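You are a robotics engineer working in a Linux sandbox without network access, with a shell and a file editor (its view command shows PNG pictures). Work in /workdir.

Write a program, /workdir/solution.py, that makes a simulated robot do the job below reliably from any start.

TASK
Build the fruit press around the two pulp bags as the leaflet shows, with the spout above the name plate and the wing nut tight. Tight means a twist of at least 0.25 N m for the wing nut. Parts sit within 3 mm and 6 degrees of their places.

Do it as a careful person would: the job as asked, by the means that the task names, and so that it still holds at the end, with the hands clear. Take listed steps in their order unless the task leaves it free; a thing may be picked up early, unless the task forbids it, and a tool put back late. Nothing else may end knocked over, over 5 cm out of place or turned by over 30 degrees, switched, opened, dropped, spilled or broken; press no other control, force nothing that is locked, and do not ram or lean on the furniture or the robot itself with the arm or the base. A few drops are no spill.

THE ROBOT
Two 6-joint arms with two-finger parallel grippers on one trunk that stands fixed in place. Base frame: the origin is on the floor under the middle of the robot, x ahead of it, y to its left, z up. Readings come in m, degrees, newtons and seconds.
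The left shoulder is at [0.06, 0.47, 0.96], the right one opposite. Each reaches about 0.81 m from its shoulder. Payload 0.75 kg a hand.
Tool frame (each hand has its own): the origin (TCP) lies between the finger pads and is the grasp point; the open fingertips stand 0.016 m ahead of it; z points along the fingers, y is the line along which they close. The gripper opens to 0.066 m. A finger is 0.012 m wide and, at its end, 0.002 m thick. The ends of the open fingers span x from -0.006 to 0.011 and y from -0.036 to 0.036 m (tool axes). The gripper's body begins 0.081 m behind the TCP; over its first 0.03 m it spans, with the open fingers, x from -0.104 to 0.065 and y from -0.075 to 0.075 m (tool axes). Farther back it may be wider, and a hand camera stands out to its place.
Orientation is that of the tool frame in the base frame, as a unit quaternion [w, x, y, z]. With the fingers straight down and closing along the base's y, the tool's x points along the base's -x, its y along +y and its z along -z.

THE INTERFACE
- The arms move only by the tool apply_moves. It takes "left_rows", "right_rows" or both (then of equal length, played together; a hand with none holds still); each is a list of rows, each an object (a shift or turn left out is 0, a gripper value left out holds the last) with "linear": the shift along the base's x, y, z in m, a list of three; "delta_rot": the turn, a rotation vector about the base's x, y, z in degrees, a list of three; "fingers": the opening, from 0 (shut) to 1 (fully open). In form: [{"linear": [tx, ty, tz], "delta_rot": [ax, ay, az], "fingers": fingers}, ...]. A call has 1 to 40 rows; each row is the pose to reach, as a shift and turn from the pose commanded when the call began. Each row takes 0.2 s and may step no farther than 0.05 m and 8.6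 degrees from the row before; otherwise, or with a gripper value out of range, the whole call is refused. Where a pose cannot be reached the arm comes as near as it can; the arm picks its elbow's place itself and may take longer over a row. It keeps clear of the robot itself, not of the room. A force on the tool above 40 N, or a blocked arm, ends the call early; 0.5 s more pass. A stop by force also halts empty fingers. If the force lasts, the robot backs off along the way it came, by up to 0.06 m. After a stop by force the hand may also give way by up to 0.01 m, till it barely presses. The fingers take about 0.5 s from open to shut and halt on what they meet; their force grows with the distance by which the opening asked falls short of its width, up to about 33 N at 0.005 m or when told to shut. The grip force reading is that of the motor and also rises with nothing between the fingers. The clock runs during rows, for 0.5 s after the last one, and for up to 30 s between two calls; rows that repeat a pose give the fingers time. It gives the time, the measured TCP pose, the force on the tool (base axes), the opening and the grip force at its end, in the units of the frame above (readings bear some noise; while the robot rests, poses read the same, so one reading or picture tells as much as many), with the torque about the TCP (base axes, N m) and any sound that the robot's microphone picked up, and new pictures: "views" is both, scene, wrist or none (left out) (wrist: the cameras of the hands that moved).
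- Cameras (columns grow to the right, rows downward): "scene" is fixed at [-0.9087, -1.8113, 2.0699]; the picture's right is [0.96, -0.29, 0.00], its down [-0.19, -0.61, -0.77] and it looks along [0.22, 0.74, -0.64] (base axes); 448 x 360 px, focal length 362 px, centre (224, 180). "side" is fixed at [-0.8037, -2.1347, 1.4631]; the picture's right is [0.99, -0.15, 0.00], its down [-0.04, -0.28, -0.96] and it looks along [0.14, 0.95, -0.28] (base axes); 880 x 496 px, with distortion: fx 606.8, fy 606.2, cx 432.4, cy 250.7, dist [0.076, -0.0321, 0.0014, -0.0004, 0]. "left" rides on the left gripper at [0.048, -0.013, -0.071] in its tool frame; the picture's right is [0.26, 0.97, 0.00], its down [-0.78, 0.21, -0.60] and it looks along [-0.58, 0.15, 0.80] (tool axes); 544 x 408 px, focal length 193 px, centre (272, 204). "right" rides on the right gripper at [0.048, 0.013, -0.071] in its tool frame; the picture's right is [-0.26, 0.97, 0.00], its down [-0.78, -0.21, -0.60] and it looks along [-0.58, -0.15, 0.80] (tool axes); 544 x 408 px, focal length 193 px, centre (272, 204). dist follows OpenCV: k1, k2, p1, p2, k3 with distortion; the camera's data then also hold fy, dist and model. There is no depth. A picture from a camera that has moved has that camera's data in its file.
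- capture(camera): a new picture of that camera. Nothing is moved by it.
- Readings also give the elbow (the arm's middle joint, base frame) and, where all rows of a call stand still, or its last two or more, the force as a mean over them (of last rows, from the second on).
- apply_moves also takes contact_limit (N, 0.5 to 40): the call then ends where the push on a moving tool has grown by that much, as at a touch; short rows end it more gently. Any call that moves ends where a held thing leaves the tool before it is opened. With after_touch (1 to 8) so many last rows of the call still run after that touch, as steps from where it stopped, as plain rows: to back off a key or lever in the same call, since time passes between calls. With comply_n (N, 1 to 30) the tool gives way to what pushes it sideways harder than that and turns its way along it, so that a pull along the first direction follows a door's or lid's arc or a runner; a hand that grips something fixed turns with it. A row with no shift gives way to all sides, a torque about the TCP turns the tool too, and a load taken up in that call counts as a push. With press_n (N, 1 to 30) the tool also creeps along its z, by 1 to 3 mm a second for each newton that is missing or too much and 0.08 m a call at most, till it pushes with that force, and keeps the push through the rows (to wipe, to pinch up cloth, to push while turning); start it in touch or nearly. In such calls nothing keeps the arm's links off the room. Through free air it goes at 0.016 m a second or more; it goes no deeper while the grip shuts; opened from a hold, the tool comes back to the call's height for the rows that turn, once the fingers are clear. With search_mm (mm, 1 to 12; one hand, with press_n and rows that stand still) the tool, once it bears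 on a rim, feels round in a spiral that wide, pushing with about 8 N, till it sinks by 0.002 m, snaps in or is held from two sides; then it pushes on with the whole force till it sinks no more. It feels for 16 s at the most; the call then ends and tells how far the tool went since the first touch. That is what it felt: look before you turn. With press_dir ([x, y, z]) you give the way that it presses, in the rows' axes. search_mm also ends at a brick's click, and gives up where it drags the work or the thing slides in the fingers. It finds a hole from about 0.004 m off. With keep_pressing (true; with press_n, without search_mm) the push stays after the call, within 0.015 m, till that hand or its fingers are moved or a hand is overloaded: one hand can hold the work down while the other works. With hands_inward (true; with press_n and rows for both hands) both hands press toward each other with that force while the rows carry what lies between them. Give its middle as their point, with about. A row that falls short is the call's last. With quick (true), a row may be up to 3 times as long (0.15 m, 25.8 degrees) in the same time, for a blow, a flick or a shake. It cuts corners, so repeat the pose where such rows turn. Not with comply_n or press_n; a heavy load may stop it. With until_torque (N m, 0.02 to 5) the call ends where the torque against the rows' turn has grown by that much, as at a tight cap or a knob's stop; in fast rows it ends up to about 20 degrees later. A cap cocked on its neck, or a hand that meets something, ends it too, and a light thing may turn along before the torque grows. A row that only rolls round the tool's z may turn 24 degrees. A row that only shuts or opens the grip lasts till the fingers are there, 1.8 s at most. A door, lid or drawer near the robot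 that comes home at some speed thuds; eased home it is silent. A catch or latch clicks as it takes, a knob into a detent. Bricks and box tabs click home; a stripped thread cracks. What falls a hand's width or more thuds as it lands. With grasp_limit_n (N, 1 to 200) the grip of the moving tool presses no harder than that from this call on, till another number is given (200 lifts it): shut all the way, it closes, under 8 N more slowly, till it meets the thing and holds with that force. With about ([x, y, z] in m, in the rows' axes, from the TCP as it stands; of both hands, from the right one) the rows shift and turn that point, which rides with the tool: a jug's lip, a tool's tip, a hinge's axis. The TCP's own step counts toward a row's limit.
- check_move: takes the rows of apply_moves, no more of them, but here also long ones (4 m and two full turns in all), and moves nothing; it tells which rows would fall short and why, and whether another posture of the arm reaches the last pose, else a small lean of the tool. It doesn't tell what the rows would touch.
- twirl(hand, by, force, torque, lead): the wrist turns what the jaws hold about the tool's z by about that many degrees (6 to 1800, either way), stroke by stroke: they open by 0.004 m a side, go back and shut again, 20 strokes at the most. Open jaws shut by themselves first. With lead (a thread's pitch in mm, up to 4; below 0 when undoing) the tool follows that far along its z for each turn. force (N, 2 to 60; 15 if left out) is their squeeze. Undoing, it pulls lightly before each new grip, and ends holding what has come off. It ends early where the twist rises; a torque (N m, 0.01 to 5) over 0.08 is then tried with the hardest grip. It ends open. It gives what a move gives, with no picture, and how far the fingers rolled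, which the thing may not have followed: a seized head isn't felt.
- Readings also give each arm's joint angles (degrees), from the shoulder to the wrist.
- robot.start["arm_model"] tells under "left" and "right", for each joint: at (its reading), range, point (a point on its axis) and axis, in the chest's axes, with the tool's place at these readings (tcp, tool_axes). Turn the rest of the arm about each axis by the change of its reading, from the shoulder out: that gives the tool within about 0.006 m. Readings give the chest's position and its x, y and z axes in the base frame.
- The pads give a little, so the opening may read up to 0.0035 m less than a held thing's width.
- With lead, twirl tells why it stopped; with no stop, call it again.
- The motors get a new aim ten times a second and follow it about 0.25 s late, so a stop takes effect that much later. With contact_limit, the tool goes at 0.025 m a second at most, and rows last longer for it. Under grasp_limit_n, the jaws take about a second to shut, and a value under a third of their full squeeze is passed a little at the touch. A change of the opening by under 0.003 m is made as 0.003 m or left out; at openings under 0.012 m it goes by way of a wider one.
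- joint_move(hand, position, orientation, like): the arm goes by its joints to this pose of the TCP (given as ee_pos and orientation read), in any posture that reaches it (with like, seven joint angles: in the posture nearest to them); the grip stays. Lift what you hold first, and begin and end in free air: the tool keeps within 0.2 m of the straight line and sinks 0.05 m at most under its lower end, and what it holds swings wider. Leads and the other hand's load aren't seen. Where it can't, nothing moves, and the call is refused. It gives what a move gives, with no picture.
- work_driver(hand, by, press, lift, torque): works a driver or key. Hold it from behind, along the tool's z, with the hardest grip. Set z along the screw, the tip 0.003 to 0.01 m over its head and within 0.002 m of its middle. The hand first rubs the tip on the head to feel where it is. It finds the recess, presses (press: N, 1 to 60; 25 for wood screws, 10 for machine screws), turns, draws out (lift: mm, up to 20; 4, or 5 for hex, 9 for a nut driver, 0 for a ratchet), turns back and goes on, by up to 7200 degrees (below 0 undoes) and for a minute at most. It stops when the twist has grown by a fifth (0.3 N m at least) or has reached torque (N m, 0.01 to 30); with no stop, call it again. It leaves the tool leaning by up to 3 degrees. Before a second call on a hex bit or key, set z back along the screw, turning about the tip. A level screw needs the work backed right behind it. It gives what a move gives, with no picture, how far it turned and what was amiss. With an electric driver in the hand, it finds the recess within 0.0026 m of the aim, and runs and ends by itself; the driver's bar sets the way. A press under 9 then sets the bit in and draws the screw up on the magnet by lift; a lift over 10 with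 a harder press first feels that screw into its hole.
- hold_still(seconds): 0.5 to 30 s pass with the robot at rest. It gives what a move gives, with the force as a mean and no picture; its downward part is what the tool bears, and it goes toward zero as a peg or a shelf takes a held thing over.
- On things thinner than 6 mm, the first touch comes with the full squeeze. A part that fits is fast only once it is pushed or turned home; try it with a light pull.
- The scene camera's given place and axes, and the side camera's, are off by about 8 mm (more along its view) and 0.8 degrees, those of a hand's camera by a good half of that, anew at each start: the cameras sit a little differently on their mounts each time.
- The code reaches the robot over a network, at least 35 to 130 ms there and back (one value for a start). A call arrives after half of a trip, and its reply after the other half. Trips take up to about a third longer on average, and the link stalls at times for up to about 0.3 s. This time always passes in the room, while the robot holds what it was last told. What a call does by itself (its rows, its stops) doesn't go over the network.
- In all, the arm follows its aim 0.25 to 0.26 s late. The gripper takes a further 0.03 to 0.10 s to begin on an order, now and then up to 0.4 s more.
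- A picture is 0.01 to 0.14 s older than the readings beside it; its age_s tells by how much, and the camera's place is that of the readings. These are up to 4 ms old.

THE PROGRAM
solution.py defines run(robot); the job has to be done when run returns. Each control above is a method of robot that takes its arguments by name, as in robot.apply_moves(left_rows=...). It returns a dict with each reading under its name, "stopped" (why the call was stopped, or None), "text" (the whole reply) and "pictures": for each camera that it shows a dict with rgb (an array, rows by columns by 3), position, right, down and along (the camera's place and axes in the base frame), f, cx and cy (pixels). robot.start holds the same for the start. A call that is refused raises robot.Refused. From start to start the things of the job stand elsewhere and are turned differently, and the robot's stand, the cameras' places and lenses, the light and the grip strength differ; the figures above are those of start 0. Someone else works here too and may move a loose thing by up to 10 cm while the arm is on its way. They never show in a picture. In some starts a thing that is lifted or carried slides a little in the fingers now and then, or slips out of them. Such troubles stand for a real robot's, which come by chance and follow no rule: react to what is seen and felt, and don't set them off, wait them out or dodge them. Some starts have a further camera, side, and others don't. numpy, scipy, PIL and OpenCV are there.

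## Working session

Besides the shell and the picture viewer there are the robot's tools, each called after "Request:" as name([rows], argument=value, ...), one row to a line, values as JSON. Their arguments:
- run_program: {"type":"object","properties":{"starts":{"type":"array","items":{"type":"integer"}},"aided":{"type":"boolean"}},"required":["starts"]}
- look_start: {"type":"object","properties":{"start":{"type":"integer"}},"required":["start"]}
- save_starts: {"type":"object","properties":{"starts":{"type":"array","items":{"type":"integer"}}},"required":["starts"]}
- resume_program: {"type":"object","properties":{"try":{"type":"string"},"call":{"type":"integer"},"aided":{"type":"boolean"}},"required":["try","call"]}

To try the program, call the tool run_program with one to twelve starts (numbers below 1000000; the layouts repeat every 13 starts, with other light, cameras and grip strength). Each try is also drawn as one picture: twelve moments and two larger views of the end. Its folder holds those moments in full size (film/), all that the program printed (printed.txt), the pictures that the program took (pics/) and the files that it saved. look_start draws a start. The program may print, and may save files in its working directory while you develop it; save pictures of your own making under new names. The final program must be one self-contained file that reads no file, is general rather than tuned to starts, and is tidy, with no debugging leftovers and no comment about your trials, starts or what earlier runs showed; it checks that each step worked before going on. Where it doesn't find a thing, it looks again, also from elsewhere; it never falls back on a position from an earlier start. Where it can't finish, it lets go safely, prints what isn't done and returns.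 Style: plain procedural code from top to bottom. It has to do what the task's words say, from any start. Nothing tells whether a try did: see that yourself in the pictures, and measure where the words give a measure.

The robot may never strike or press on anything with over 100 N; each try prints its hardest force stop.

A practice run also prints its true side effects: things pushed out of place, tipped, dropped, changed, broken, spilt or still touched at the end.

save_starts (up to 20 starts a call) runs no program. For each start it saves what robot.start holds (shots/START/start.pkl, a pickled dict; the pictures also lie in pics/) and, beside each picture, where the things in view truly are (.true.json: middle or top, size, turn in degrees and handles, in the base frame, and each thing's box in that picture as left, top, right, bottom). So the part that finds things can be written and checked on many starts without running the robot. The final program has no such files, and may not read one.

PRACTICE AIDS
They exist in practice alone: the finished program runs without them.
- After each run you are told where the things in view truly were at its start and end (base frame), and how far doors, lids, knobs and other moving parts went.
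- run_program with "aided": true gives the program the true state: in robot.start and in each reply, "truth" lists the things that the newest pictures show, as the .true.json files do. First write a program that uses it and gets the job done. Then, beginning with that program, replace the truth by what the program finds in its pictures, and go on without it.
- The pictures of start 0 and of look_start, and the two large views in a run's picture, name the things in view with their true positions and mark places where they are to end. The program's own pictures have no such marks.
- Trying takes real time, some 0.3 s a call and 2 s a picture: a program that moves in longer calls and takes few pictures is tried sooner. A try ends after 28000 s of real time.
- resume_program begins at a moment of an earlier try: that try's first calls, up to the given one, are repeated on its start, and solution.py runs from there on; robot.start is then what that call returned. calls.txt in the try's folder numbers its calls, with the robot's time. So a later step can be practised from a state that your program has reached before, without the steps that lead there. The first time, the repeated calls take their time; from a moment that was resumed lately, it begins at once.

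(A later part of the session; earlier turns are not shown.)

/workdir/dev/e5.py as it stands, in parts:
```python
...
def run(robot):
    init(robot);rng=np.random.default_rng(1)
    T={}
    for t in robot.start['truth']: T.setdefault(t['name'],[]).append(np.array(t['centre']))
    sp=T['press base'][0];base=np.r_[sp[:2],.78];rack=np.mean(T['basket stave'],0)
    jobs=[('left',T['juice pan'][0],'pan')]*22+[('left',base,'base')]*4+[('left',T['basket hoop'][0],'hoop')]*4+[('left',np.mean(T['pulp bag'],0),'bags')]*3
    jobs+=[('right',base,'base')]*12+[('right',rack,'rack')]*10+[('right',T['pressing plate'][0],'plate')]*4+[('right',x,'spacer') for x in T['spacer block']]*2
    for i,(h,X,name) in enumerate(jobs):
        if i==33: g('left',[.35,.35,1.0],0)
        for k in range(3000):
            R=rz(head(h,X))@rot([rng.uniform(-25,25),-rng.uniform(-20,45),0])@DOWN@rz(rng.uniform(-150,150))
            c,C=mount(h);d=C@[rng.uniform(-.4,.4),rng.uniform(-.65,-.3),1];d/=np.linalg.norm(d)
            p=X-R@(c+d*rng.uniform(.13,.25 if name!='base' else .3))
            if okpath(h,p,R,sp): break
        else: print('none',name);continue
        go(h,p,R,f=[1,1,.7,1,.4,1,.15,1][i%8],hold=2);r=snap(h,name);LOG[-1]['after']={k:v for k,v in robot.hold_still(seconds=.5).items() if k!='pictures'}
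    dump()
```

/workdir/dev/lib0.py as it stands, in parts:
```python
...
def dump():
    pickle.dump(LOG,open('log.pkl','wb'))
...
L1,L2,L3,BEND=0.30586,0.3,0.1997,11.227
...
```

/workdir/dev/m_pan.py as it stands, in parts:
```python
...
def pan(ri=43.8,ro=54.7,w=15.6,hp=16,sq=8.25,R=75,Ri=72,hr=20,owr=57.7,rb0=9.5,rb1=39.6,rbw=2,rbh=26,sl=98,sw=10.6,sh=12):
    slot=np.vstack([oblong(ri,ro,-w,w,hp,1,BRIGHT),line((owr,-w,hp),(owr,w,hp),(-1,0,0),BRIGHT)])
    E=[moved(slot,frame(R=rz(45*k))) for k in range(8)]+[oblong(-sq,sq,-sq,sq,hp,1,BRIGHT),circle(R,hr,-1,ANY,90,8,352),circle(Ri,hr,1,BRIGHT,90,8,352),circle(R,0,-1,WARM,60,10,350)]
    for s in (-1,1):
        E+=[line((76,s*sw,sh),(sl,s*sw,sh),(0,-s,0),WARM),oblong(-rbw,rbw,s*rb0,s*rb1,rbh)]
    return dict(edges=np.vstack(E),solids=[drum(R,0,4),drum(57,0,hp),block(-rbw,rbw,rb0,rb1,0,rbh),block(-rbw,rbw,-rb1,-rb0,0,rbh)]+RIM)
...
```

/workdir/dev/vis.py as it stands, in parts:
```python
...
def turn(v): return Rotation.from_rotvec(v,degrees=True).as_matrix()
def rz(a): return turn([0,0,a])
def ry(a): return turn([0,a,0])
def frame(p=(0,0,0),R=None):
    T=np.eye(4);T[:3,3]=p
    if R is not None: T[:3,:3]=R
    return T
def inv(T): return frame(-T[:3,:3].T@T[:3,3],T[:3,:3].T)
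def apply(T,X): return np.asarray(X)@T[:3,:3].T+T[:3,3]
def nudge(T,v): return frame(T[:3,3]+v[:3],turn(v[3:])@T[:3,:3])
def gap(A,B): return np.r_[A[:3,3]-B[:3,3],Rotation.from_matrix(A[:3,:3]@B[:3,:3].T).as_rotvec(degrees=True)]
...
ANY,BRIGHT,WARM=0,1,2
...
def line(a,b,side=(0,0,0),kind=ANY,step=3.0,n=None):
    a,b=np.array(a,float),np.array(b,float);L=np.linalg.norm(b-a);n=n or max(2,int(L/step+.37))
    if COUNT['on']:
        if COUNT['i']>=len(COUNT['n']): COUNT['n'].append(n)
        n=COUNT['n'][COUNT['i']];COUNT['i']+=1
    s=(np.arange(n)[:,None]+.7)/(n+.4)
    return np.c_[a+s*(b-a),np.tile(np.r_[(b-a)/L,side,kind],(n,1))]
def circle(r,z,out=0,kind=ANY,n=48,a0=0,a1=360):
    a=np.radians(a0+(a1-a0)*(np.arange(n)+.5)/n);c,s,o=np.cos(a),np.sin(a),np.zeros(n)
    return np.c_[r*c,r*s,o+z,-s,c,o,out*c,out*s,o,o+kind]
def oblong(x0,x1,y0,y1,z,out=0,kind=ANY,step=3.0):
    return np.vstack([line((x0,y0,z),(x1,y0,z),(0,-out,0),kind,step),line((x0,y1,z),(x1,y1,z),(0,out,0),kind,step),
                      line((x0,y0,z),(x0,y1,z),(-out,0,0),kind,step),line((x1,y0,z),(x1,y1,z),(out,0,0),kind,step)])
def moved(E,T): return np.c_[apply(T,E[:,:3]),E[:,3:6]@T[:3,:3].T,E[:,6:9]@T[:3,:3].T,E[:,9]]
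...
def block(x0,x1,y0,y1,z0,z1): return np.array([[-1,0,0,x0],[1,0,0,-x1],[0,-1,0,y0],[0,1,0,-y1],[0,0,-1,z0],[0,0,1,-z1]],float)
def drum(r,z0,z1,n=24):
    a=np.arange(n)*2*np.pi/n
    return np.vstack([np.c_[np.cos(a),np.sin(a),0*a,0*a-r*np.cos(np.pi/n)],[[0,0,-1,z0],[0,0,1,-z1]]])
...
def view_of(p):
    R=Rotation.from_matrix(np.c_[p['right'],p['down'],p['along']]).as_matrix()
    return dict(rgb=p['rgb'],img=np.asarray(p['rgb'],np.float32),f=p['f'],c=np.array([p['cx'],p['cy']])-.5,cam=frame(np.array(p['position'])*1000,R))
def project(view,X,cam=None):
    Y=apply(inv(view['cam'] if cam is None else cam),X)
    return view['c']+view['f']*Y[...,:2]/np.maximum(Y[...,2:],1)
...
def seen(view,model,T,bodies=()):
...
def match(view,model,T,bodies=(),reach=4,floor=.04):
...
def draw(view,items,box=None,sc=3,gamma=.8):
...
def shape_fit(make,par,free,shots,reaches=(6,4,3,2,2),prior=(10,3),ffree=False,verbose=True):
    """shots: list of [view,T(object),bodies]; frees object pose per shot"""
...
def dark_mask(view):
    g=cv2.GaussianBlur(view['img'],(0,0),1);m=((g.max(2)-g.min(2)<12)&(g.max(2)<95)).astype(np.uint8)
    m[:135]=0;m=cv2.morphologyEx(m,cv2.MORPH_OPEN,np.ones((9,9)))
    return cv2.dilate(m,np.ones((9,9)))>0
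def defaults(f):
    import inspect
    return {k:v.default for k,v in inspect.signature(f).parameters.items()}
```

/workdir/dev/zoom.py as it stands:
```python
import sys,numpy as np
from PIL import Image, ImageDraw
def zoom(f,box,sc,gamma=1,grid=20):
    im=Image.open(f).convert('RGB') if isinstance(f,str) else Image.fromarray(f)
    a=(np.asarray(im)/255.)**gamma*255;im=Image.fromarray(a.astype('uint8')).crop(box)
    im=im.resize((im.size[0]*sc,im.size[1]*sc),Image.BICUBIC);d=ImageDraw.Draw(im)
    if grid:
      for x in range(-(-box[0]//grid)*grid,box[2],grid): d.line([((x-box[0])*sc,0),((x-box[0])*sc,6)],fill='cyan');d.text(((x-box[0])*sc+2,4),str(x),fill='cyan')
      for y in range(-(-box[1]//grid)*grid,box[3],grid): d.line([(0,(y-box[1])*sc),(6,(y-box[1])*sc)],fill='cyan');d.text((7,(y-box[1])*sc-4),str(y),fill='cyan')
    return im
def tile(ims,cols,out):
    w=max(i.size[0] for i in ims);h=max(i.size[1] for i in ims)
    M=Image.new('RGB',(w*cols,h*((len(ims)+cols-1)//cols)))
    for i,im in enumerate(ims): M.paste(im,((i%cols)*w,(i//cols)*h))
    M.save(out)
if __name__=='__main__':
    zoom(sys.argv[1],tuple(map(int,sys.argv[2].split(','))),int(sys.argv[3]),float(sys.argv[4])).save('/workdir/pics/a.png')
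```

```bash
cd /workdir/dev; cat >> vis.py <<'E'
def pose_rows(view,T,X,n):
    """derivative of the picture offsets along n by the pose's shift and turn"""
    W=apply(T,X);Y=apply(inv(view['cam']),W)
    g=np.c_[n,-(n*Y[:,:2]).sum(1)/Y[:,2]]*view['f']/Y[:,2:]@view['cam'][:3,:3].T
    return np.c_[g,np.cross(W-T[:3,3],g)*np.pi/180]
def refine(view,model,T,T0,sigma,bodies=(),reaches=(5,3,2,1.5)):
    P=np.diag(1/np.square(np.array(sigma,float)))
    for reach in reaches:
        E,n,c,w,_=match(view,model,T,bodies,reach)
        if len(E)<8: return T,0,P,0
        for it in range(3):
            r=(project(view,apply(T,E[:,:3]))*n).sum(1)-c;J=pose_rows(view,T,E[:,:3],n)
            k=w/(1+(r/(.25*reach))**2);A=J.T@(J*k[:,None])
            T=nudge(T,-np.linalg.solve(A+P,J.T@(k*r)+P@gap(T,T0)))
    return T,(w*np.exp(-(r/.7)**2)).sum()/(len(E)+10),A,len(E)
def slopes(view,blur):
    key=('slopes',blur)
    if key not in view:
        g=cv2.GaussianBlur(view['img'],(0,0),.8);m=cv2.GaussianBlur(g,(0,0),3).mean(2,keepdims=True)+30
        gx,gy=cv2.Sobel(g,-1,1,0)/4/m,cv2.Sobel(g,-1,0,1)/4/m;out=[]
        for a in np.arange(12)*np.pi/6:
            d=gx*np.float32(np.cos(a))+gy*np.float32(np.sin(a));x=gy*np.float32(np.cos(a))-gx*np.float32(np.sin(a));row=[]
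            for k in (None,[.6,.3,.1],[1,-.2,-.8]):
                r=np.sqrt((d*d).mean(2))-np.sqrt((x*x).mean(2)) if k is None else d@np.float32(k)-np.abs(x@np.float32(k))
                row.append(np.clip(r/.12,0,1))
            r=cv2.dilate(np.dstack(row),np.ones((blur|1,blur|1)))
            out.append(cv2.GaussianBlur(r,(0,0),blur/2))
        view[key]=np.array(out)
    return view[key]
def search(view,model,T0,sigma,bodies=(),count=3000,keep=4):
    E,u,n,_=seen(view,model,T0,bodies)
    if len(E)<8: return T0,0,None,0
    k=max(1,len(E)//120);E,n=E[::k],n[::k];b=np.round(np.arctan2(n[:,1],n[:,0])*6/np.pi).astype(int)%12
    X=E[:,:3]@T0[:3,:3].T;rng=np.random.default_rng(0);sigma=np.array(sigma,float)
    V=rng.normal(size=(count,6))*sigma;V[0]=0
    for blur,spread in ((7,.3),(5,.12),(3,0)):
        W=np.einsum('hij,nj->hni',turn(V[:,3:]),X)+(T0[:3,3]+V[:,:3])[:,None]
        U=np.clip(project(view,W).round().astype(int),0,np.array(view['img'].shape[1::-1])-1)
        sc=slopes(view,blur)[b,U[...,1],U[...,0],E[:,9].astype(int)].mean(1)-.002*((V/sigma)**2).sum(1)
        V=V[np.argsort(-sc)]
        if spread: V=np.repeat(V[:30],40,0)+rng.normal(size=(1200,6))*sigma*spread
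    return max((refine(view,model,nudge(T0,v),T0,sigma,bodies) for v in V[:keep*3:3]),key=lambda o:o[1])
def truth_pose(e,name,i=0):
    t=[t for t in e['r']['truth'] if t['name']==name][i];c=np.array(t['centre'])*1000;c[2]=t['foot_top_z'][0]*1000
    if name in('juice pan','press base'):
        R=rz(t['yaw']-90);return frame(c-R@[11.5*(name=='juice pan'),0,0],R)
    return frame(c,rz(t['yaw']))
E
sed -i 's/^def pan(.*/def pan(ri=43.6,ro=54.65,w=15.55,hp=16,sq=8.5,R=75,Ri=72.45,hr=21,owr=58,rb0=9.6,rb1=39.7,rbw=2.5,rbh=25.6,sl=98,sw=10.6,sh=12):/' m_pan.py
cat > c1.py <<'E'
from m_pan import *
import time
M=pan();out={}
for s in (0,3,5,8):
    lg=pickle.load(open(f'../runs/006_start{s}/log.pkl','rb'));t0=time.time()
    for i,e in enumerate(lg):
        if e['name']!='pan': continue
        v=view_of(e['pic']);T0=truth_pose(e,'juice pan');v['mask']=dark_mask(v)
        T,q,A,n=search(v,M,T0,[10,10,10,2,2,2])
        cam=T0@inv(T)@v['cam'];out[s,i]=cam,q
        if s in(0,3) and i<14:print(s,i,round(q,2),n,gap(cam,v['cam']),e['last']['left_joint angles'])
    print(time.time()-t0,np.round([out[k][1] for k in out if k[0]==s],2))
pickle.dump(out,open('c1.pkl','wb'))
E
python3 c1.py
```

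```text
0 0 0.86 464 [-5.036 -0.2    3.587  1.958 -1.682  0.754] [31.4, 36.7, 0.0, 71.2, -16.7, 67.5, -6.6]
0 1 0.81 571 [-4.761 -1.526  1.657  0.807 -1.876  0.088] [43.2, 18.5, 0.0, 99.6, -38.4, 47.5, 23.9]
0 2 0.83 453 [-9.1   -0.12   0.045  2.599  0.85  -0.219] [5.1, 32.2, 0.0, 87.1, 31.9, 61.0, -26.8]
0 3 0.88 537 [ 6.453  3.622  6.347  2.316 -1.078  1.766] [31.7, 52.4, 0.0, 36.0, -3.5, 97.4, -98.7]
0 4 0.83 546 [-2.714  3.423 -3.346  1.352  0.469 -1.044] [20.2, 13.3, 0.0, 116.6, 49.9, 30.4, -103.9]
0 5 0.88 503 [ 5.999  3.217  1.924  3.728 -0.606  1.325] [19.8, 60.1, 0.0, 31.6, 13.8, 107.4, -112.8]
0 6 0.85 496 [-3.722  0.943  5.473  1.837 -1.667  1.036] [33.0, 35.8, 0.0, 65.9, -19.7, 74.6, -18.7]
0 7 0.87 459 [-6.011 -5.478  1.959  2.532 -1.614  1.233] [28.1, 50.5, 0.0, 46.9, -9.6, 90.8, 29.9]
0 8 0.88 536 [-10.027  -4.004  -1.154   2.106   0.299  -0.265] [18.2, 33.1, 0.0, 86.4, 31.9, 48.2, 6.6]
0 9 0.86 555 [ -2.645 -10.902  -0.841   1.872  -2.729   0.828] [42.2, 38.4, 0.0, 65.9, -23.6, 86.9, 89.4]
0 10 0.86 514 [-3.502 -8.376  0.572  3.28  -0.108  1.154] [15.7, 54.3, 0.0, 40.8, 17.1, 96.0, 52.5]
0 11 0.82 550 [ 2.009 -2.004  7.889  0.181 -1.942 -0.546] [50.9, 18.4, 0.0, 115.0, -53.0, 40.9, -25.4]
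0 12 0.84 536 [-5.927  0.621  0.301  1.529 -0.723  0.   ] [29.3, 15.0, 0.0, 103.7, -8.4, 38.4, -1.6]
0 13 0.87 533 [  3.266 -11.466   2.033   2.285  -0.568   0.289] [26.7, 35.2, 0.0, 80.6, 6.3, 53.4, 138.7]
21.072628259658813 [0.86 0.81 0.83 0.88 0.83 0.88 0.85 0.87 0.88 0.86 0.86 0.82 0.84 0.87 0.88 0.89 0.85 0.88 0.81 0.85 0.87 0.89]
3 0 0.8 537 [  9.095 -13.395   0.422   3.216  -5.458  -3.202] [57.5, 34.4, 0.0, 73.0, -31.7, 55.4, 13.0]
3 1 0.77 453 [  0.457  -9.193 -18.366   6.566  -2.612  -2.536] [25.6, 48.9, 0.0, 55.9, 29.0, 72.6, -15.6]
3 2 0.8 556 [  1.14  -18.207  -8.441   4.852  -3.234  -4.447] [38.3, 27.3, 0.0, 93.5, 38.8, 36.6, -89.3]
3 3 0.79 567 [ -2.165  -8.36  -21.724   5.676  -3.586  -2.432] [36.6, 49.5, 0.0, 53.7, 26.7, 61.5, 16.8]
3 4 0.85 465 [  2.802 -23.912  -1.925   3.911  -4.229  -4.261] [47.9, 37.7, 0.0, 80.5, -8.4, 30.9, -59.3]
3 5 0.54 566 [  1.34  -32.313   4.239   2.335  -4.415  -3.098] [63.4, 31.2, 0.0, 92.3, -44.2, 45.2, -41.3]
3 6 0.8 554 [  8.794 -10.771  -6.527   4.505  -4.473  -3.219] [46.0, 30.6, 0.0, 78.2, -6.6, 48.5, -3.7]
3 7 0.86 504 [-12.125 -11.974 -15.982   5.078  -4.622  -1.537] [43.9, 56.3, 0.0, 40.6, 5.2, 72.0, 141.7]
3 8 0.87 462 [-16.512 -16.686 -17.226   4.397  -3.521  -4.548] [42.1, 33.4, 0.0, 88.4, 13.2, 32.0, 129.4]
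3 9 0.84 559 [ -8.215  -9.912 -13.361   4.116  -4.552  -1.424] [45.6, 44.5, 0.0, 49.9, -8.4, 67.2, 142.8]
3 10 0.78 532 [ -7.595  -8.316 -13.382   3.399  -4.218  -4.807] [53.4, 21.5, 0.0, 102.5, -22.1, 35.1, 125.2]
3 11 0.83 581 [  4.878 -11.73  -12.871   5.494  -4.152  -1.492] [39.3, 50.9, 0.0, 44.8, 15.1, 71.8, -26.8]
3 12 0.78 536 [ -0.381 -17.762  -7.967   4.902  -3.774   0.365] [39.2, 57.6, 0.0, 25.2, 13.6, 84.2, -97.3]
3 13 0.77 591 [ 2.    -8.999 -9.61   3.377 -5.06  -3.292] [58.3, 34.2, 0.0, 76.2, -24.7, 40.9, 69.7]
21.464405059814453 [0.8  0.77 0.8  0.79 0.85 0.54 0.8  0.86 0.87 0.84 0.78 0.83 0.78 0.77 0.86 0.77 0.75 0.77 0.81 0.85 0.78 0.77]
19.642619371414185 [0.81 0.78 0.79 0.81 0.8  0.85 0.81 0.83 0.79 0.79 0.82 0.85 0.87 0.82 0.77 0.82 0.79 0.81 0.77 0.87 0.78 0.82]
18.607001543045044 [0.78 0.75 0.72 0.74 0.77 0.79 0.77 0.79 0.74 0.75 0.84 0.84 0.85 0.79 0.73 0.78 0.77 0.78 0.74 0.84 0.73 0.8 ]
```

```bash
cd /workdir/dev; cat >> vis.py <<'E'
SIDE={'left':-1,'right':1}
def chain(h,q):
    s=SIDE[h];A=rz(s*q[0]);B=A@ry(q[1]+q[2]);C=B@rz(s*q[3]);R=C@ry(q[4])@rz(s*q[5])
    sh=np.array([60,-470*s,960.]);el=sh+305.86*(A@ry(q[1]+11.227))[:,2];wr=el+300*B[:,2]
    return frame(wr+199.7*R[:,2],R),np.array([sh,sh,el,wr,wr,wr]),np.array([[0,0,s],A[:,1],A[:,1],s*B[:,2],C[:,1],s*R[:,2]])
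def joints(r,h): return np.array(r[h+'_joint angles'])[[0,1,3,4,5,6]]
def tool(r,h):
    q=r[h+'_orientation'];return frame(np.array(r[h+'_ee_pos'])*1000,Rotation.from_quat(q[1:]+q[:1]).as_matrix())
def grav(h,q):
    T,P,A=chain(h,q)
    ms=[(.79,P[1]+.68*(P[2]-P[1]),2),(.32,P[2]+.35*(P[3]-P[2]),3),(.41,P[2]+.83*(P[3]-P[2]),4),(.115,P[3]+47*T[:3,2],5),(.6,P[3]+100*T[:3,2]-12*T[:3,0],6)]
    return np.array([sum(np.cross(c-P[j],[0,0,-9.81*m])@A[j]/1000 for m,c,k in ms if j<k) for j in range(6)])
E
cat > c2.py <<'E'
from vis import *
from scipy.optimize import least_squares
out=pickle.load(open('c1.pkl','rb'))
for s in (0,3,5,8):
    lg=pickle.load(open(f'../runs/006_start{s}/log.pkl','rb'));D=[]
    for i,e in enumerate(lg):
        if (s,i) in out and out[s,i][1]>.65 and i:
            q=joints(e['after'],'left');D.append((q,view_of(e['pic'])['cam'],out[s,i][0],grav('left',q),np.sign(q-joints(lg[i-1]['after'],'left'))))
    for name,use in (('off',[0,0,0,0]),('grav',[1,0,0,0]),('g+sign',[1,1,0,0]),('g+dir',[1,0,1,0]),('g+scale',[1,0,0,1]),('all',[1,1,1,0])):
        def res(x):
            r=[]
            for q,c0,c1,g,d in D:
                dq=x[:6]+use[0]*x[12:18]*g+use[1]*x[18:24]*np.tanh(g/.05)+use[2]*x[24:30]*d+use[3]*x[30:36]*q/90
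                c=chain('left',q+dq)[0]@nudge(inv(chain('left',q)[0])@c0,x[6:12]);c[:2,3]+=x[36:38]*.06
                r.append(gap(c1,c)*[1,1,1,3,3,3])
            return np.r_[np.ravel(r),x*.1]
        o=least_squares(res,np.zeros(38));r=o.fun[:-38].reshape(-1,6)/[1,1,1,3,3,3]
        print(s,name,'rms',r.std(0).round(2))
        if name in('grav','all'): print('   ',o.x[:30 if name=='all' else 18].reshape(-1,6).round(2).tolist())
E
python3 c2.py
```

```text
0 off rms [0.75 0.51 0.47 0.14 0.17 0.07]
0 grav rms [0.74 0.52 0.28 0.12 0.21 0.06]
    [[0.85, 0.72, -0.29, -2.9, 0.36, 3.28], [8.17, 1.16, -4.24, 0.07, -0.05, 0.85], [0.0, -0.03, -0.1, 0.04, 0.42, -0.15]]
0 g+sign rms [0.73 0.52 0.27 0.12 0.21 0.06]
0 g+dir rms [0.68 0.52 0.3  0.12 0.21 0.05]
0 g+scale rms [0.69 0.59 0.3  0.12 0.19 0.06]
0 all rms [0.68 0.53 0.3  0.11 0.21 0.04]
    [[0.84, 0.5, -0.29, -2.91, 0.29, 2.42], [7.99, 0.36, -5.29, 0.07, -0.05, -0.02], [0.0, -0.04, -0.04, 0.23, 0.06, -0.23], [0.0, 0.5, -0.29, -0.06, 0.02, 0.02], [-0.07, -0.01, -0.01, -0.02, -0.01, 0.0]]
3 off rms [0.86 0.72 0.51 0.25 0.23 0.13]
3 grav rms [0.81 0.7  0.47 0.2  0.27 0.14]
    [[2.37, 1.34, 0.22, -7.05, 0.16, 2.93], [-3.02, 6.84, 7.1, -0.27, -0.0, 1.42], [-0.0, -0.02, -0.41, -0.19, 0.6, 1.76]]
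3 g+sign rms [0.81 0.72 0.46 0.19 0.27 0.15]
3 g+dir rms [0.85 0.68 0.46 0.2  0.26 0.14]
3 g+scale rms [0.7  0.65 0.61 0.2  0.26 0.17]
3 all rms [0.85 0.71 0.45 0.18 0.26 0.15]
    [[2.37, 0.78, -0.08, -7.08, 0.41, 2.2], [-3.13, 6.31, 6.89, -0.27, 0.01, 0.67], [0.0, -0.04, -0.32, -1.05, 0.7, -0.07], [0.0, 0.78, -0.08, 0.2, -0.27, 0.19], [-0.04, 0.03, 0.05, -0.04, 0.03, -0.08]]
5 off rms [0.78 0.48 0.8  0.23 0.18 0.22]
5 grav rms [0.81 0.43 0.71 0.19 0.24 0.21]
    [[-1.5, -0.98, 0.3, 5.07, -0.74, -6.07], [-3.16, -0.94, 8.03, 0.29, -0.13, -6.69], [-0.0, 0.05, 0.03, 0.53, -0.16, -2.27]]
5 g+sign rms [0.81 0.44 0.72 0.19 0.24 0.21]
5 g+dir rms [0.82 0.41 0.71 0.18 0.24 0.22]
5 g+scale rms [0.75 0.43 0.73 0.18 0.26 0.21]
5 all rms [0.83 0.42 0.72 0.18 0.24 0.22]
    [[-1.5, -0.45, 0.23, 5.07, -0.79, -5.77], [-3.09, -0.69, 8.24, 0.28, -0.12, -6.38], [0.0, 0.04, -0.0, 0.6, -0.26, 0.18], [-0.0, -0.45, 0.23, 0.02, 0.07, -0.15], [0.02, 0.01, -0.02, 0.05, -0.01, 0.02]]
8 off rms [0.37 0.38 0.45 0.14 0.1  0.06]
8 grav rms [0.38 0.37 0.43 0.13 0.11 0.07]
    [[-0.08, 0.14, 0.36, 0.1, 0.18, -0.89], [2.47, 3.81, 0.8, 0.22, 0.05, -3.87], [0.0, 0.0, -0.06, -0.1, -0.14, 0.24]]
8 g+sign rms [0.37 0.36 0.44 0.13 0.1  0.07]
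8 g+dir rms [0.36 0.38 0.42 0.12 0.11 0.07]
8 g+scale rms [0.36 0.37 0.39 0.11 0.12 0.07]
8 all rms [0.36 0.37 0.43 0.13 0.1  0.07]
    [[-0.08, -0.03, 0.17, 0.1, 0.23, -0.84], [2.46, 3.82, 0.91, 0.23, 0.05, -3.83], [0.0, 0.03, -0.05, 0.03, 0.18, -0.06], [0.0, -0.03, 0.17, -0.04, -0.11, 0.02], [0.01, -0.03, -0.0, -0.01, 0.0, 0.02]]
```

```bash
cd /workdir/dev; python3 -c "
from zoom import *
import pickle
lg=pickle.load(open('../runs/006_start0/log.pkl','rb'))
print([lg[i]['after']['left_opening'] for i in (1,4,6)])
tile([zoom(lg[i]['pic']['rgb'],(0,140,544,408),3,.5) for i in (1,6)],1,'../pics/a.png')"
```

```text
[0.066, 0.026, 0.0092]
```

View /workdir/pics/a.png

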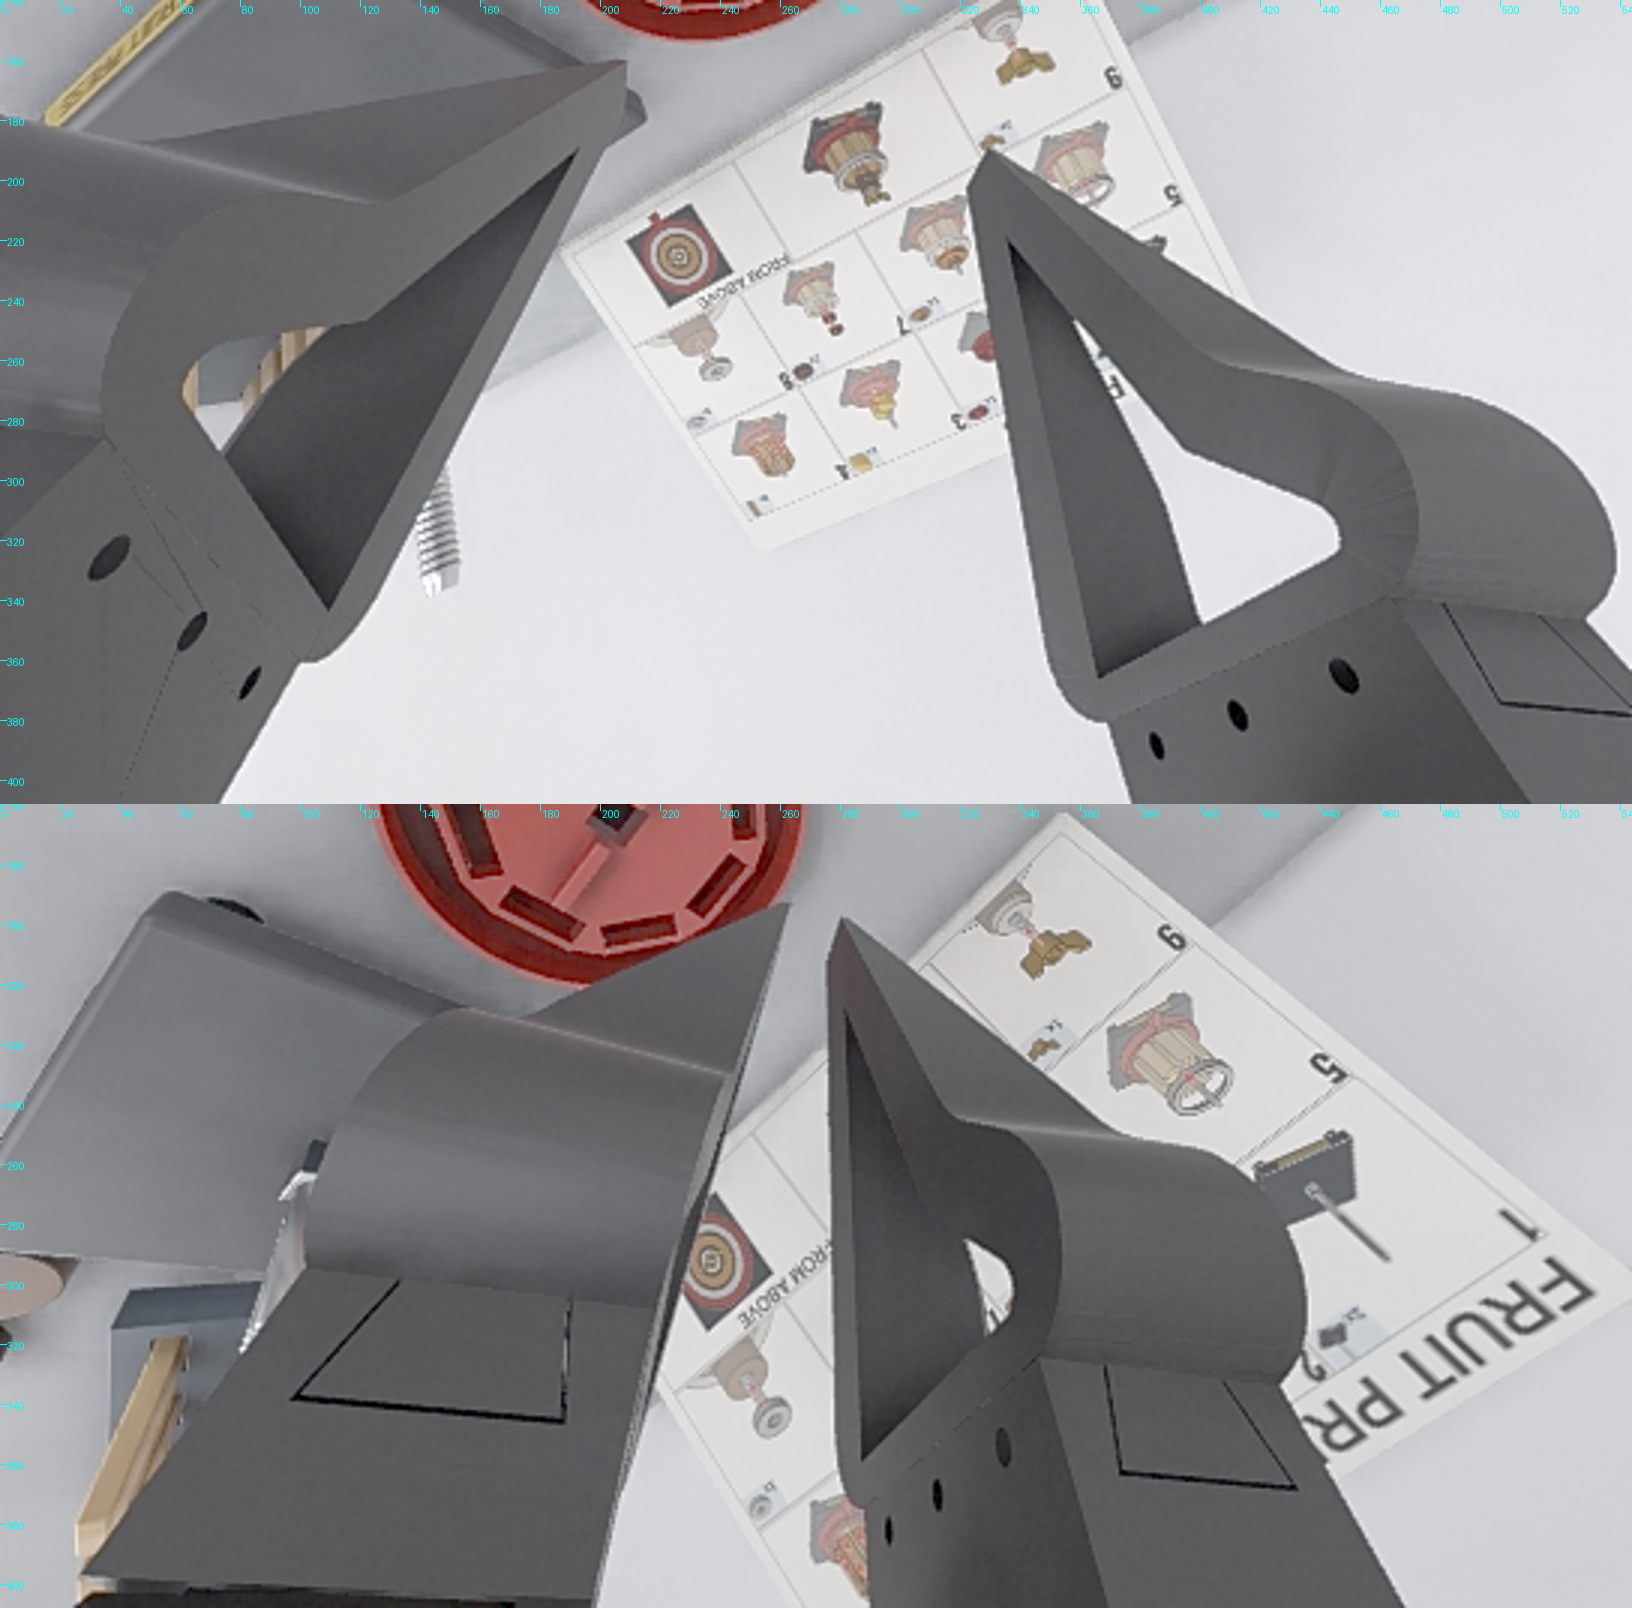

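```bash
cd /workdir/dev; cat > c3.py <<'E'
from vis import *
from scipy.optimize import least_squares
out=pickle.load(open('c1.pkl','rb'));CAL={}
for s in (0,3,5,8):
    lg=pickle.load(open(f'../runs/006_start{s}/log.pkl','rb'));D=[]
    ms=[inv(tool(e['after'],'left'))@view_of(e['pic'])['cam'] for e in lg[:33]]
    M0=nudge(ms[0],np.mean([gap(m,ms[0]) for m in ms],0));print('mount noise',np.std([gap(m,M0) for m in ms],0))
    for i,e in enumerate(lg):
        if (s,i) in out and out[s,i][1]>.65: D.append((joints(e['after'],'left'),view_of(e['pic'])['cam'],out[s,i][0]))
    for use in (0,1):
      def res(x):
        r=[]
        for q,c0,c1 in D:
            c=chain('left',q+x[:6])[0]@nudge(inv(chain('left',q)[0])@c0 if use else M0,x[6:12])
            P=truth_pose(lg[0],'juice pan')
            r.append(gap(nudge(P,np.r_[x[12:14],0,0,0,x[14]])@inv(P)@c1,c)*[2,2,2,6,6,6])
        return np.r_[np.ravel(r),x/[2,2,2,4,2,4,5,5,5,.3,.3,.3,.3,.3,.3]]
      o=least_squares(res,np.zeros(15));print(s,o.x,(o.fun[:-15].reshape(-1,6)/[2,2,2,6,6,6]).std(0))
    CAL[s]=o.x[:6],nudge(M0,o.x[6:12])
pickle.dump(CAL,open('c3.pkl','wb'))
v=dict(cam=CAL[0][1],f=192.6,c=np.array([272,204.]))
obs={'tipF':[(626,60),(991,148),(790,902),(843,918)],'tipB':[(627,101),(967,187),None,(827,962)],'apex':[(578,148),(1008,238),None,(846,1010)],'knee':[(390,206),(1213,358),(730,1075),(952,1115)],
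'kneeO':[None,(1345,374),None,(1120,1134)],'root':[(106,436),(1388,598),(650,1307),(1039,1357)],'rootO':[None,(1585,620),(306,1268),(1281,1385)],'rootB':[(298,661),(1108,721),None,(867,1507)],'inB':[(329,611),(1098,679),None,(862,1461)],'inK':[(366,322),(1188,451),None,None],
'h1':[(109,557),(1344,675),None,(1004,1446)],'h2':[(192,631),(1238,715),None,(937,1494)],'h3':[(250,683),(1157,745),None,(889,1531)],'end':[None,None,(85,1578),None]}
for k,o in obs.items():
    def res(x): return np.concatenate([project(v,np.array([x[0],sg*(op/2+x[1]),x[2]]))-[u[0]/3,140+(u[1]-y0)/3] for u,(sg,op,y0) in zip(o,[(-1,66,0),(1,66,0),(-1,9.2,804),(1,9.2,804)]) if u])
    r=least_squares(res,[5,0,-20.]);print(k,r.x,np.abs(r.fun).max().round(2))
for u,y0,yy in (((1418,520),0,33),((1390,430),0,33),((1320,388),0,33),((1046,660),0,33),((1070,708),0,33),((1530,803),0,33),((1130,803),0,33),((1341,540),0,33)):
    d=v['cam'][:3,:3]@np.r_[(np.array([u[0]/3,140+u[1]/3])-v['c'])/192.6,1];o=v['cam'][:3,3];print(u,o+d*(yy-o[1])/d[1])
E
python3 c3.py
```

```text
mount noise [0.916 1.098 0.414 0.083 0.082 0.102]
0 [ 1.048  0.298 -0.324 -2.933  0.372  2.176  7.418  0.675 -3.336  0.112 -0.103 -0.02  -0.687  0.432 -0.524] [0.569 0.453 0.401 0.145 0.127 0.113]
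0 [ 0.921  0.417 -0.453 -2.892  0.301  2.116  7.89   0.312 -4.148  0.071 -0.039 -0.002 -1.279  0.737 -0.415] [0.605 0.425 0.44  0.117 0.129 0.08 ]
mount noise [0.82  1.032 0.291 0.05  0.071 0.05 ]
3 [ 2.356  0.717 -0.542 -6.815  0.043  0.807 -3.849  5.977  8.573 -0.204 -0.04  -0.02  -1.194  1.281 -0.682] [0.51  0.79  0.456 0.187 0.139 0.124]
3 [ 2.386  0.876 -0.759 -6.873  0.058  0.838 -3.389  5.896  7.621 -0.206  0.02  -0.006 -1.746  1.83  -0.675] [0.561 0.826 0.446 0.181 0.138 0.131]
mount noise [0.695 0.905 0.27  0.052 0.052 0.041]
5 [-1.514 -0.378  0.236  4.959 -0.708  1.318 -2.149  4.206  7.797  0.25  -0.163 -0.019  2.295 -1.741  0.674] [0.712 0.624 0.901 0.147 0.097 0.177]
5 [-1.546 -0.278  0.108  4.925 -0.755  1.248 -1.775  4.264  7.169  0.233 -0.082 -0.075  1.786 -1.379  0.723] [0.546 0.497 0.76  0.14  0.097 0.163]
mount noise [0.737 1.176 0.352 0.057 0.054 0.051]
8 [-0.15   0.181 -0.016  0.123  0.248  2.868  3.479  7.216  1.277  0.202  0.027 -0.04   0.047 -0.029 -0.042] [0.382 0.401 0.454 0.134 0.094 0.08 ]
8 [-0.068  0.137  0.191  0.116  0.153  2.848  2.926  7.195  0.916  0.221  0.05  -0.041  0.427 -0.295 -0.101] [0.385 0.386 0.454 0.122 0.1   0.065]
tipF [ 8.82   0.554 16.415] 0.92
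tipB [-0.772  0.2   17.144] 2.5
apex [ 1.482  2.582 -0.958] 1.08
knee [ 18.965   6.305 -37.987] 1.37
kneeO [ 18.355  25.428 -35.745] 0.25
root [ 18.762   8.811 -58.758] 3.18
rootO [ 18.694  27.774 -58.774] 1.04
rootB [-20.177   8.86  -58.693] 1.61
inB [-18.249   7.912 -55.319] 1.56
inK [  9.837   7.121 -42.851] 0.01
h1 [ 11.394   8.953 -61.809] 3.27
h2 [ -0.588   8.617 -61.898] 2.71
h3 [-12.753   8.472 -61.942] 1.92
end [-24.488  49.989 -65.971] 0.0
(1418, 520) [ 29.368  33.    -58.925]
(1390, 430) [ 31.745  33.    -54.271]
(1320, 388) [ 29.785  33.    -49.758]
(1046, 660) [-15.736  33.    -54.737]
(1070, 708) [-13.553  33.    -59.303]
(1530, 803) [ 24.648  33.    -70.558]
(1130, 803) [ -8.235  33.    -66.784]
(1341, 540) [ 24.095  33.    -57.984]
```

```bash
cd /workdir/dev; cat >> vis.py <<'E'
def ik(h,T):
    s=SIDE[h];R=T[:3,:3];w=T[:3,3]-199.7*R[:,2]-[60,-470*s,960];d=np.linalg.norm(w);L1,L2=305.86,300
    if d>L1+L2: return None
    a=np.degrees(np.arctan2(w[1],w[0]));e=np.arccos((d*d-L1*L1-L2*L2)/(2*L1*L2))
    up=np.arctan2(np.hypot(w[0],w[1]),w[2])-np.arctan2(L2*np.sin(e),L1+L2*np.cos(e))
    q1=np.degrees(up)-11.227;q2=np.degrees(e)+11.227
    M=(rz(a)@ry(q1+q2)).T@R
    return np.array([s*a,q1,q2,s*np.degrees(np.arctan2(M[1,2],M[0,2])),np.degrees(np.arccos(np.clip(M[2,2],-1,1))),s*np.degrees(np.arctan2(M[2,1],-M[2,0]))])
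def nominal(h):
    s=SIDE[h];r=np.array([-s*.2562,.9666,0]);a=np.array([-.577,-s*.153,.8025]);return frame([48,13*s,-71],Rotation.from_matrix(np.c_[r,np.cross(a,r),a]).as_matrix())
def qof(e):
    h=e['cam'];T=tool(e['after'],h);T[:3,3]=(T[:3,3]+2*tool(e['last'],h)[:3,3])/3;T[:3,:3]=view_of(e['pic'])['cam'][:3,:3]@nominal(h)[:3,:3].T
    return ik(h,T)
def finger_parts(op):
    out=[]
    for s in (-1,1):
        for P in ([(9,0,16.5),(-3,0,16.5),(9,2,16.5),(-3,2,16.5),(19,6,-37),(19,26,-36),(-17,6,-37),(-17,26,-36)],
                  [(x,d,z) for x,z in ((19,-37),(25,-43),(27,-50),(25,-56),(19,-59),(-23,-59),(-23,-52),(-17,-37)) for d in (6-(z+37)*.12,28)],
                  [(x,d,z) for x in (-21,19) for d in (8.5,28) for z in (-59,-81)]):
            out.append(np.array(P,float)*[1,s,1]+[0,s*op/2,0])
    return out
def hand_mask(view,M,op,grow=7):
    m=np.zeros(view['img'].shape[:2],np.uint8)
    for P in finger_parts(op):
        cv2.fillConvexPoly(m,cv2.convexHull(project(view,P,M).clip(-9999,9999).round().astype(np.int32)),1)
    return cv2.dilate(m,np.ones((grow,grow)))>0
def true_view(e,cal):
    v=view_of(e['pic']);v['tool']=chain(e['cam'],qof(e)+cal[0])[0];v['cam']=v['tool']@cal[1]
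    v['mask']=hand_mask(v,cal[1],e['after'][e['cam']+'_opening']*1000);return v
def load(s): return pickle.load(open(f'/workdir/runs/006_start{s}/log.pkl','rb'))
E
cat > m_base.py <<'E'
from vis import *
from zoom import tile
def base(a=79.2,zt=21,zb=7,pw=42,p0=8.5,p1=19.5,px=80.3,k=7.8,kz=36,r=6,r2=5.5,top=202,tr=4):
    E=[moved(np.vstack([line((a,-72,zt),(a,72,zt)),line((a,-55,zb),(a,55,zb))]),frame(R=rz(90*i))) for i in range(4)]
    E+=[line((px,-pw,p0),(px,pw,p0),(0,0,1),WARM),line((px,-pw,p1),(px,pw,p1),(0,0,-1),WARM),line((px,-pw,p0),(px,-pw,p1),(0,1,0),WARM),line((px,pw,p0),(px,pw,p1),(0,-1,0),WARM),oblong(-k,k,-k,k,kz),circle(tr,top,n=12)]
    return dict(edges=np.vstack(E),solids=[block(-a,a,-a,a,zb,zt),block(-k,k,-k,k,0,kz),drum(5,0,top-5),drum(tr,0,top)],rods=[(r,40,90,ANY,12),(r2,100,190,ANY,25)])
if __name__=='__main__':
    CAL=pickle.load(open('c3.pkl','rb'));shots=[]
    for s in (0,3,5,8):
        for e in load(s):
            if e['cam']=='left' and e['name']=='base':
                v=true_view(e,CAL[s]);T=truth_pose(e,'press base');shots.append([v,T,[]])
    par=defaults(base)
    par=shape_fit(base,par,list(par),shots,(5,4,3,2,2),prior=(1,.3))
    tile([draw(s[0],[(base(**par),s[1],[])],(0,0,544,408),1) for s in shots[0:12:2]],3,'../pics/a.png')
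E
python3 m_base.py
```

```text
a=79.83(0.11) zt=27.86(0.26) zb=13.95(0.28) pw=45.55(0.10) p0=13.36(0.29) p1=18.82(0.29) px=79.75(0.13) k=8.81(0.05) kz=32.95(0.27) r=5.72(0.03) r2=5.24(0.03) top=201.58(0.26) tr=3.86(0.16) df -0.0 med [0.12 0.15 0.12 0.11 0.18 0.59 0.15 0.47 0.09 0.14 0.09 0.13 0.15 0.39 0.17 0.29]
```

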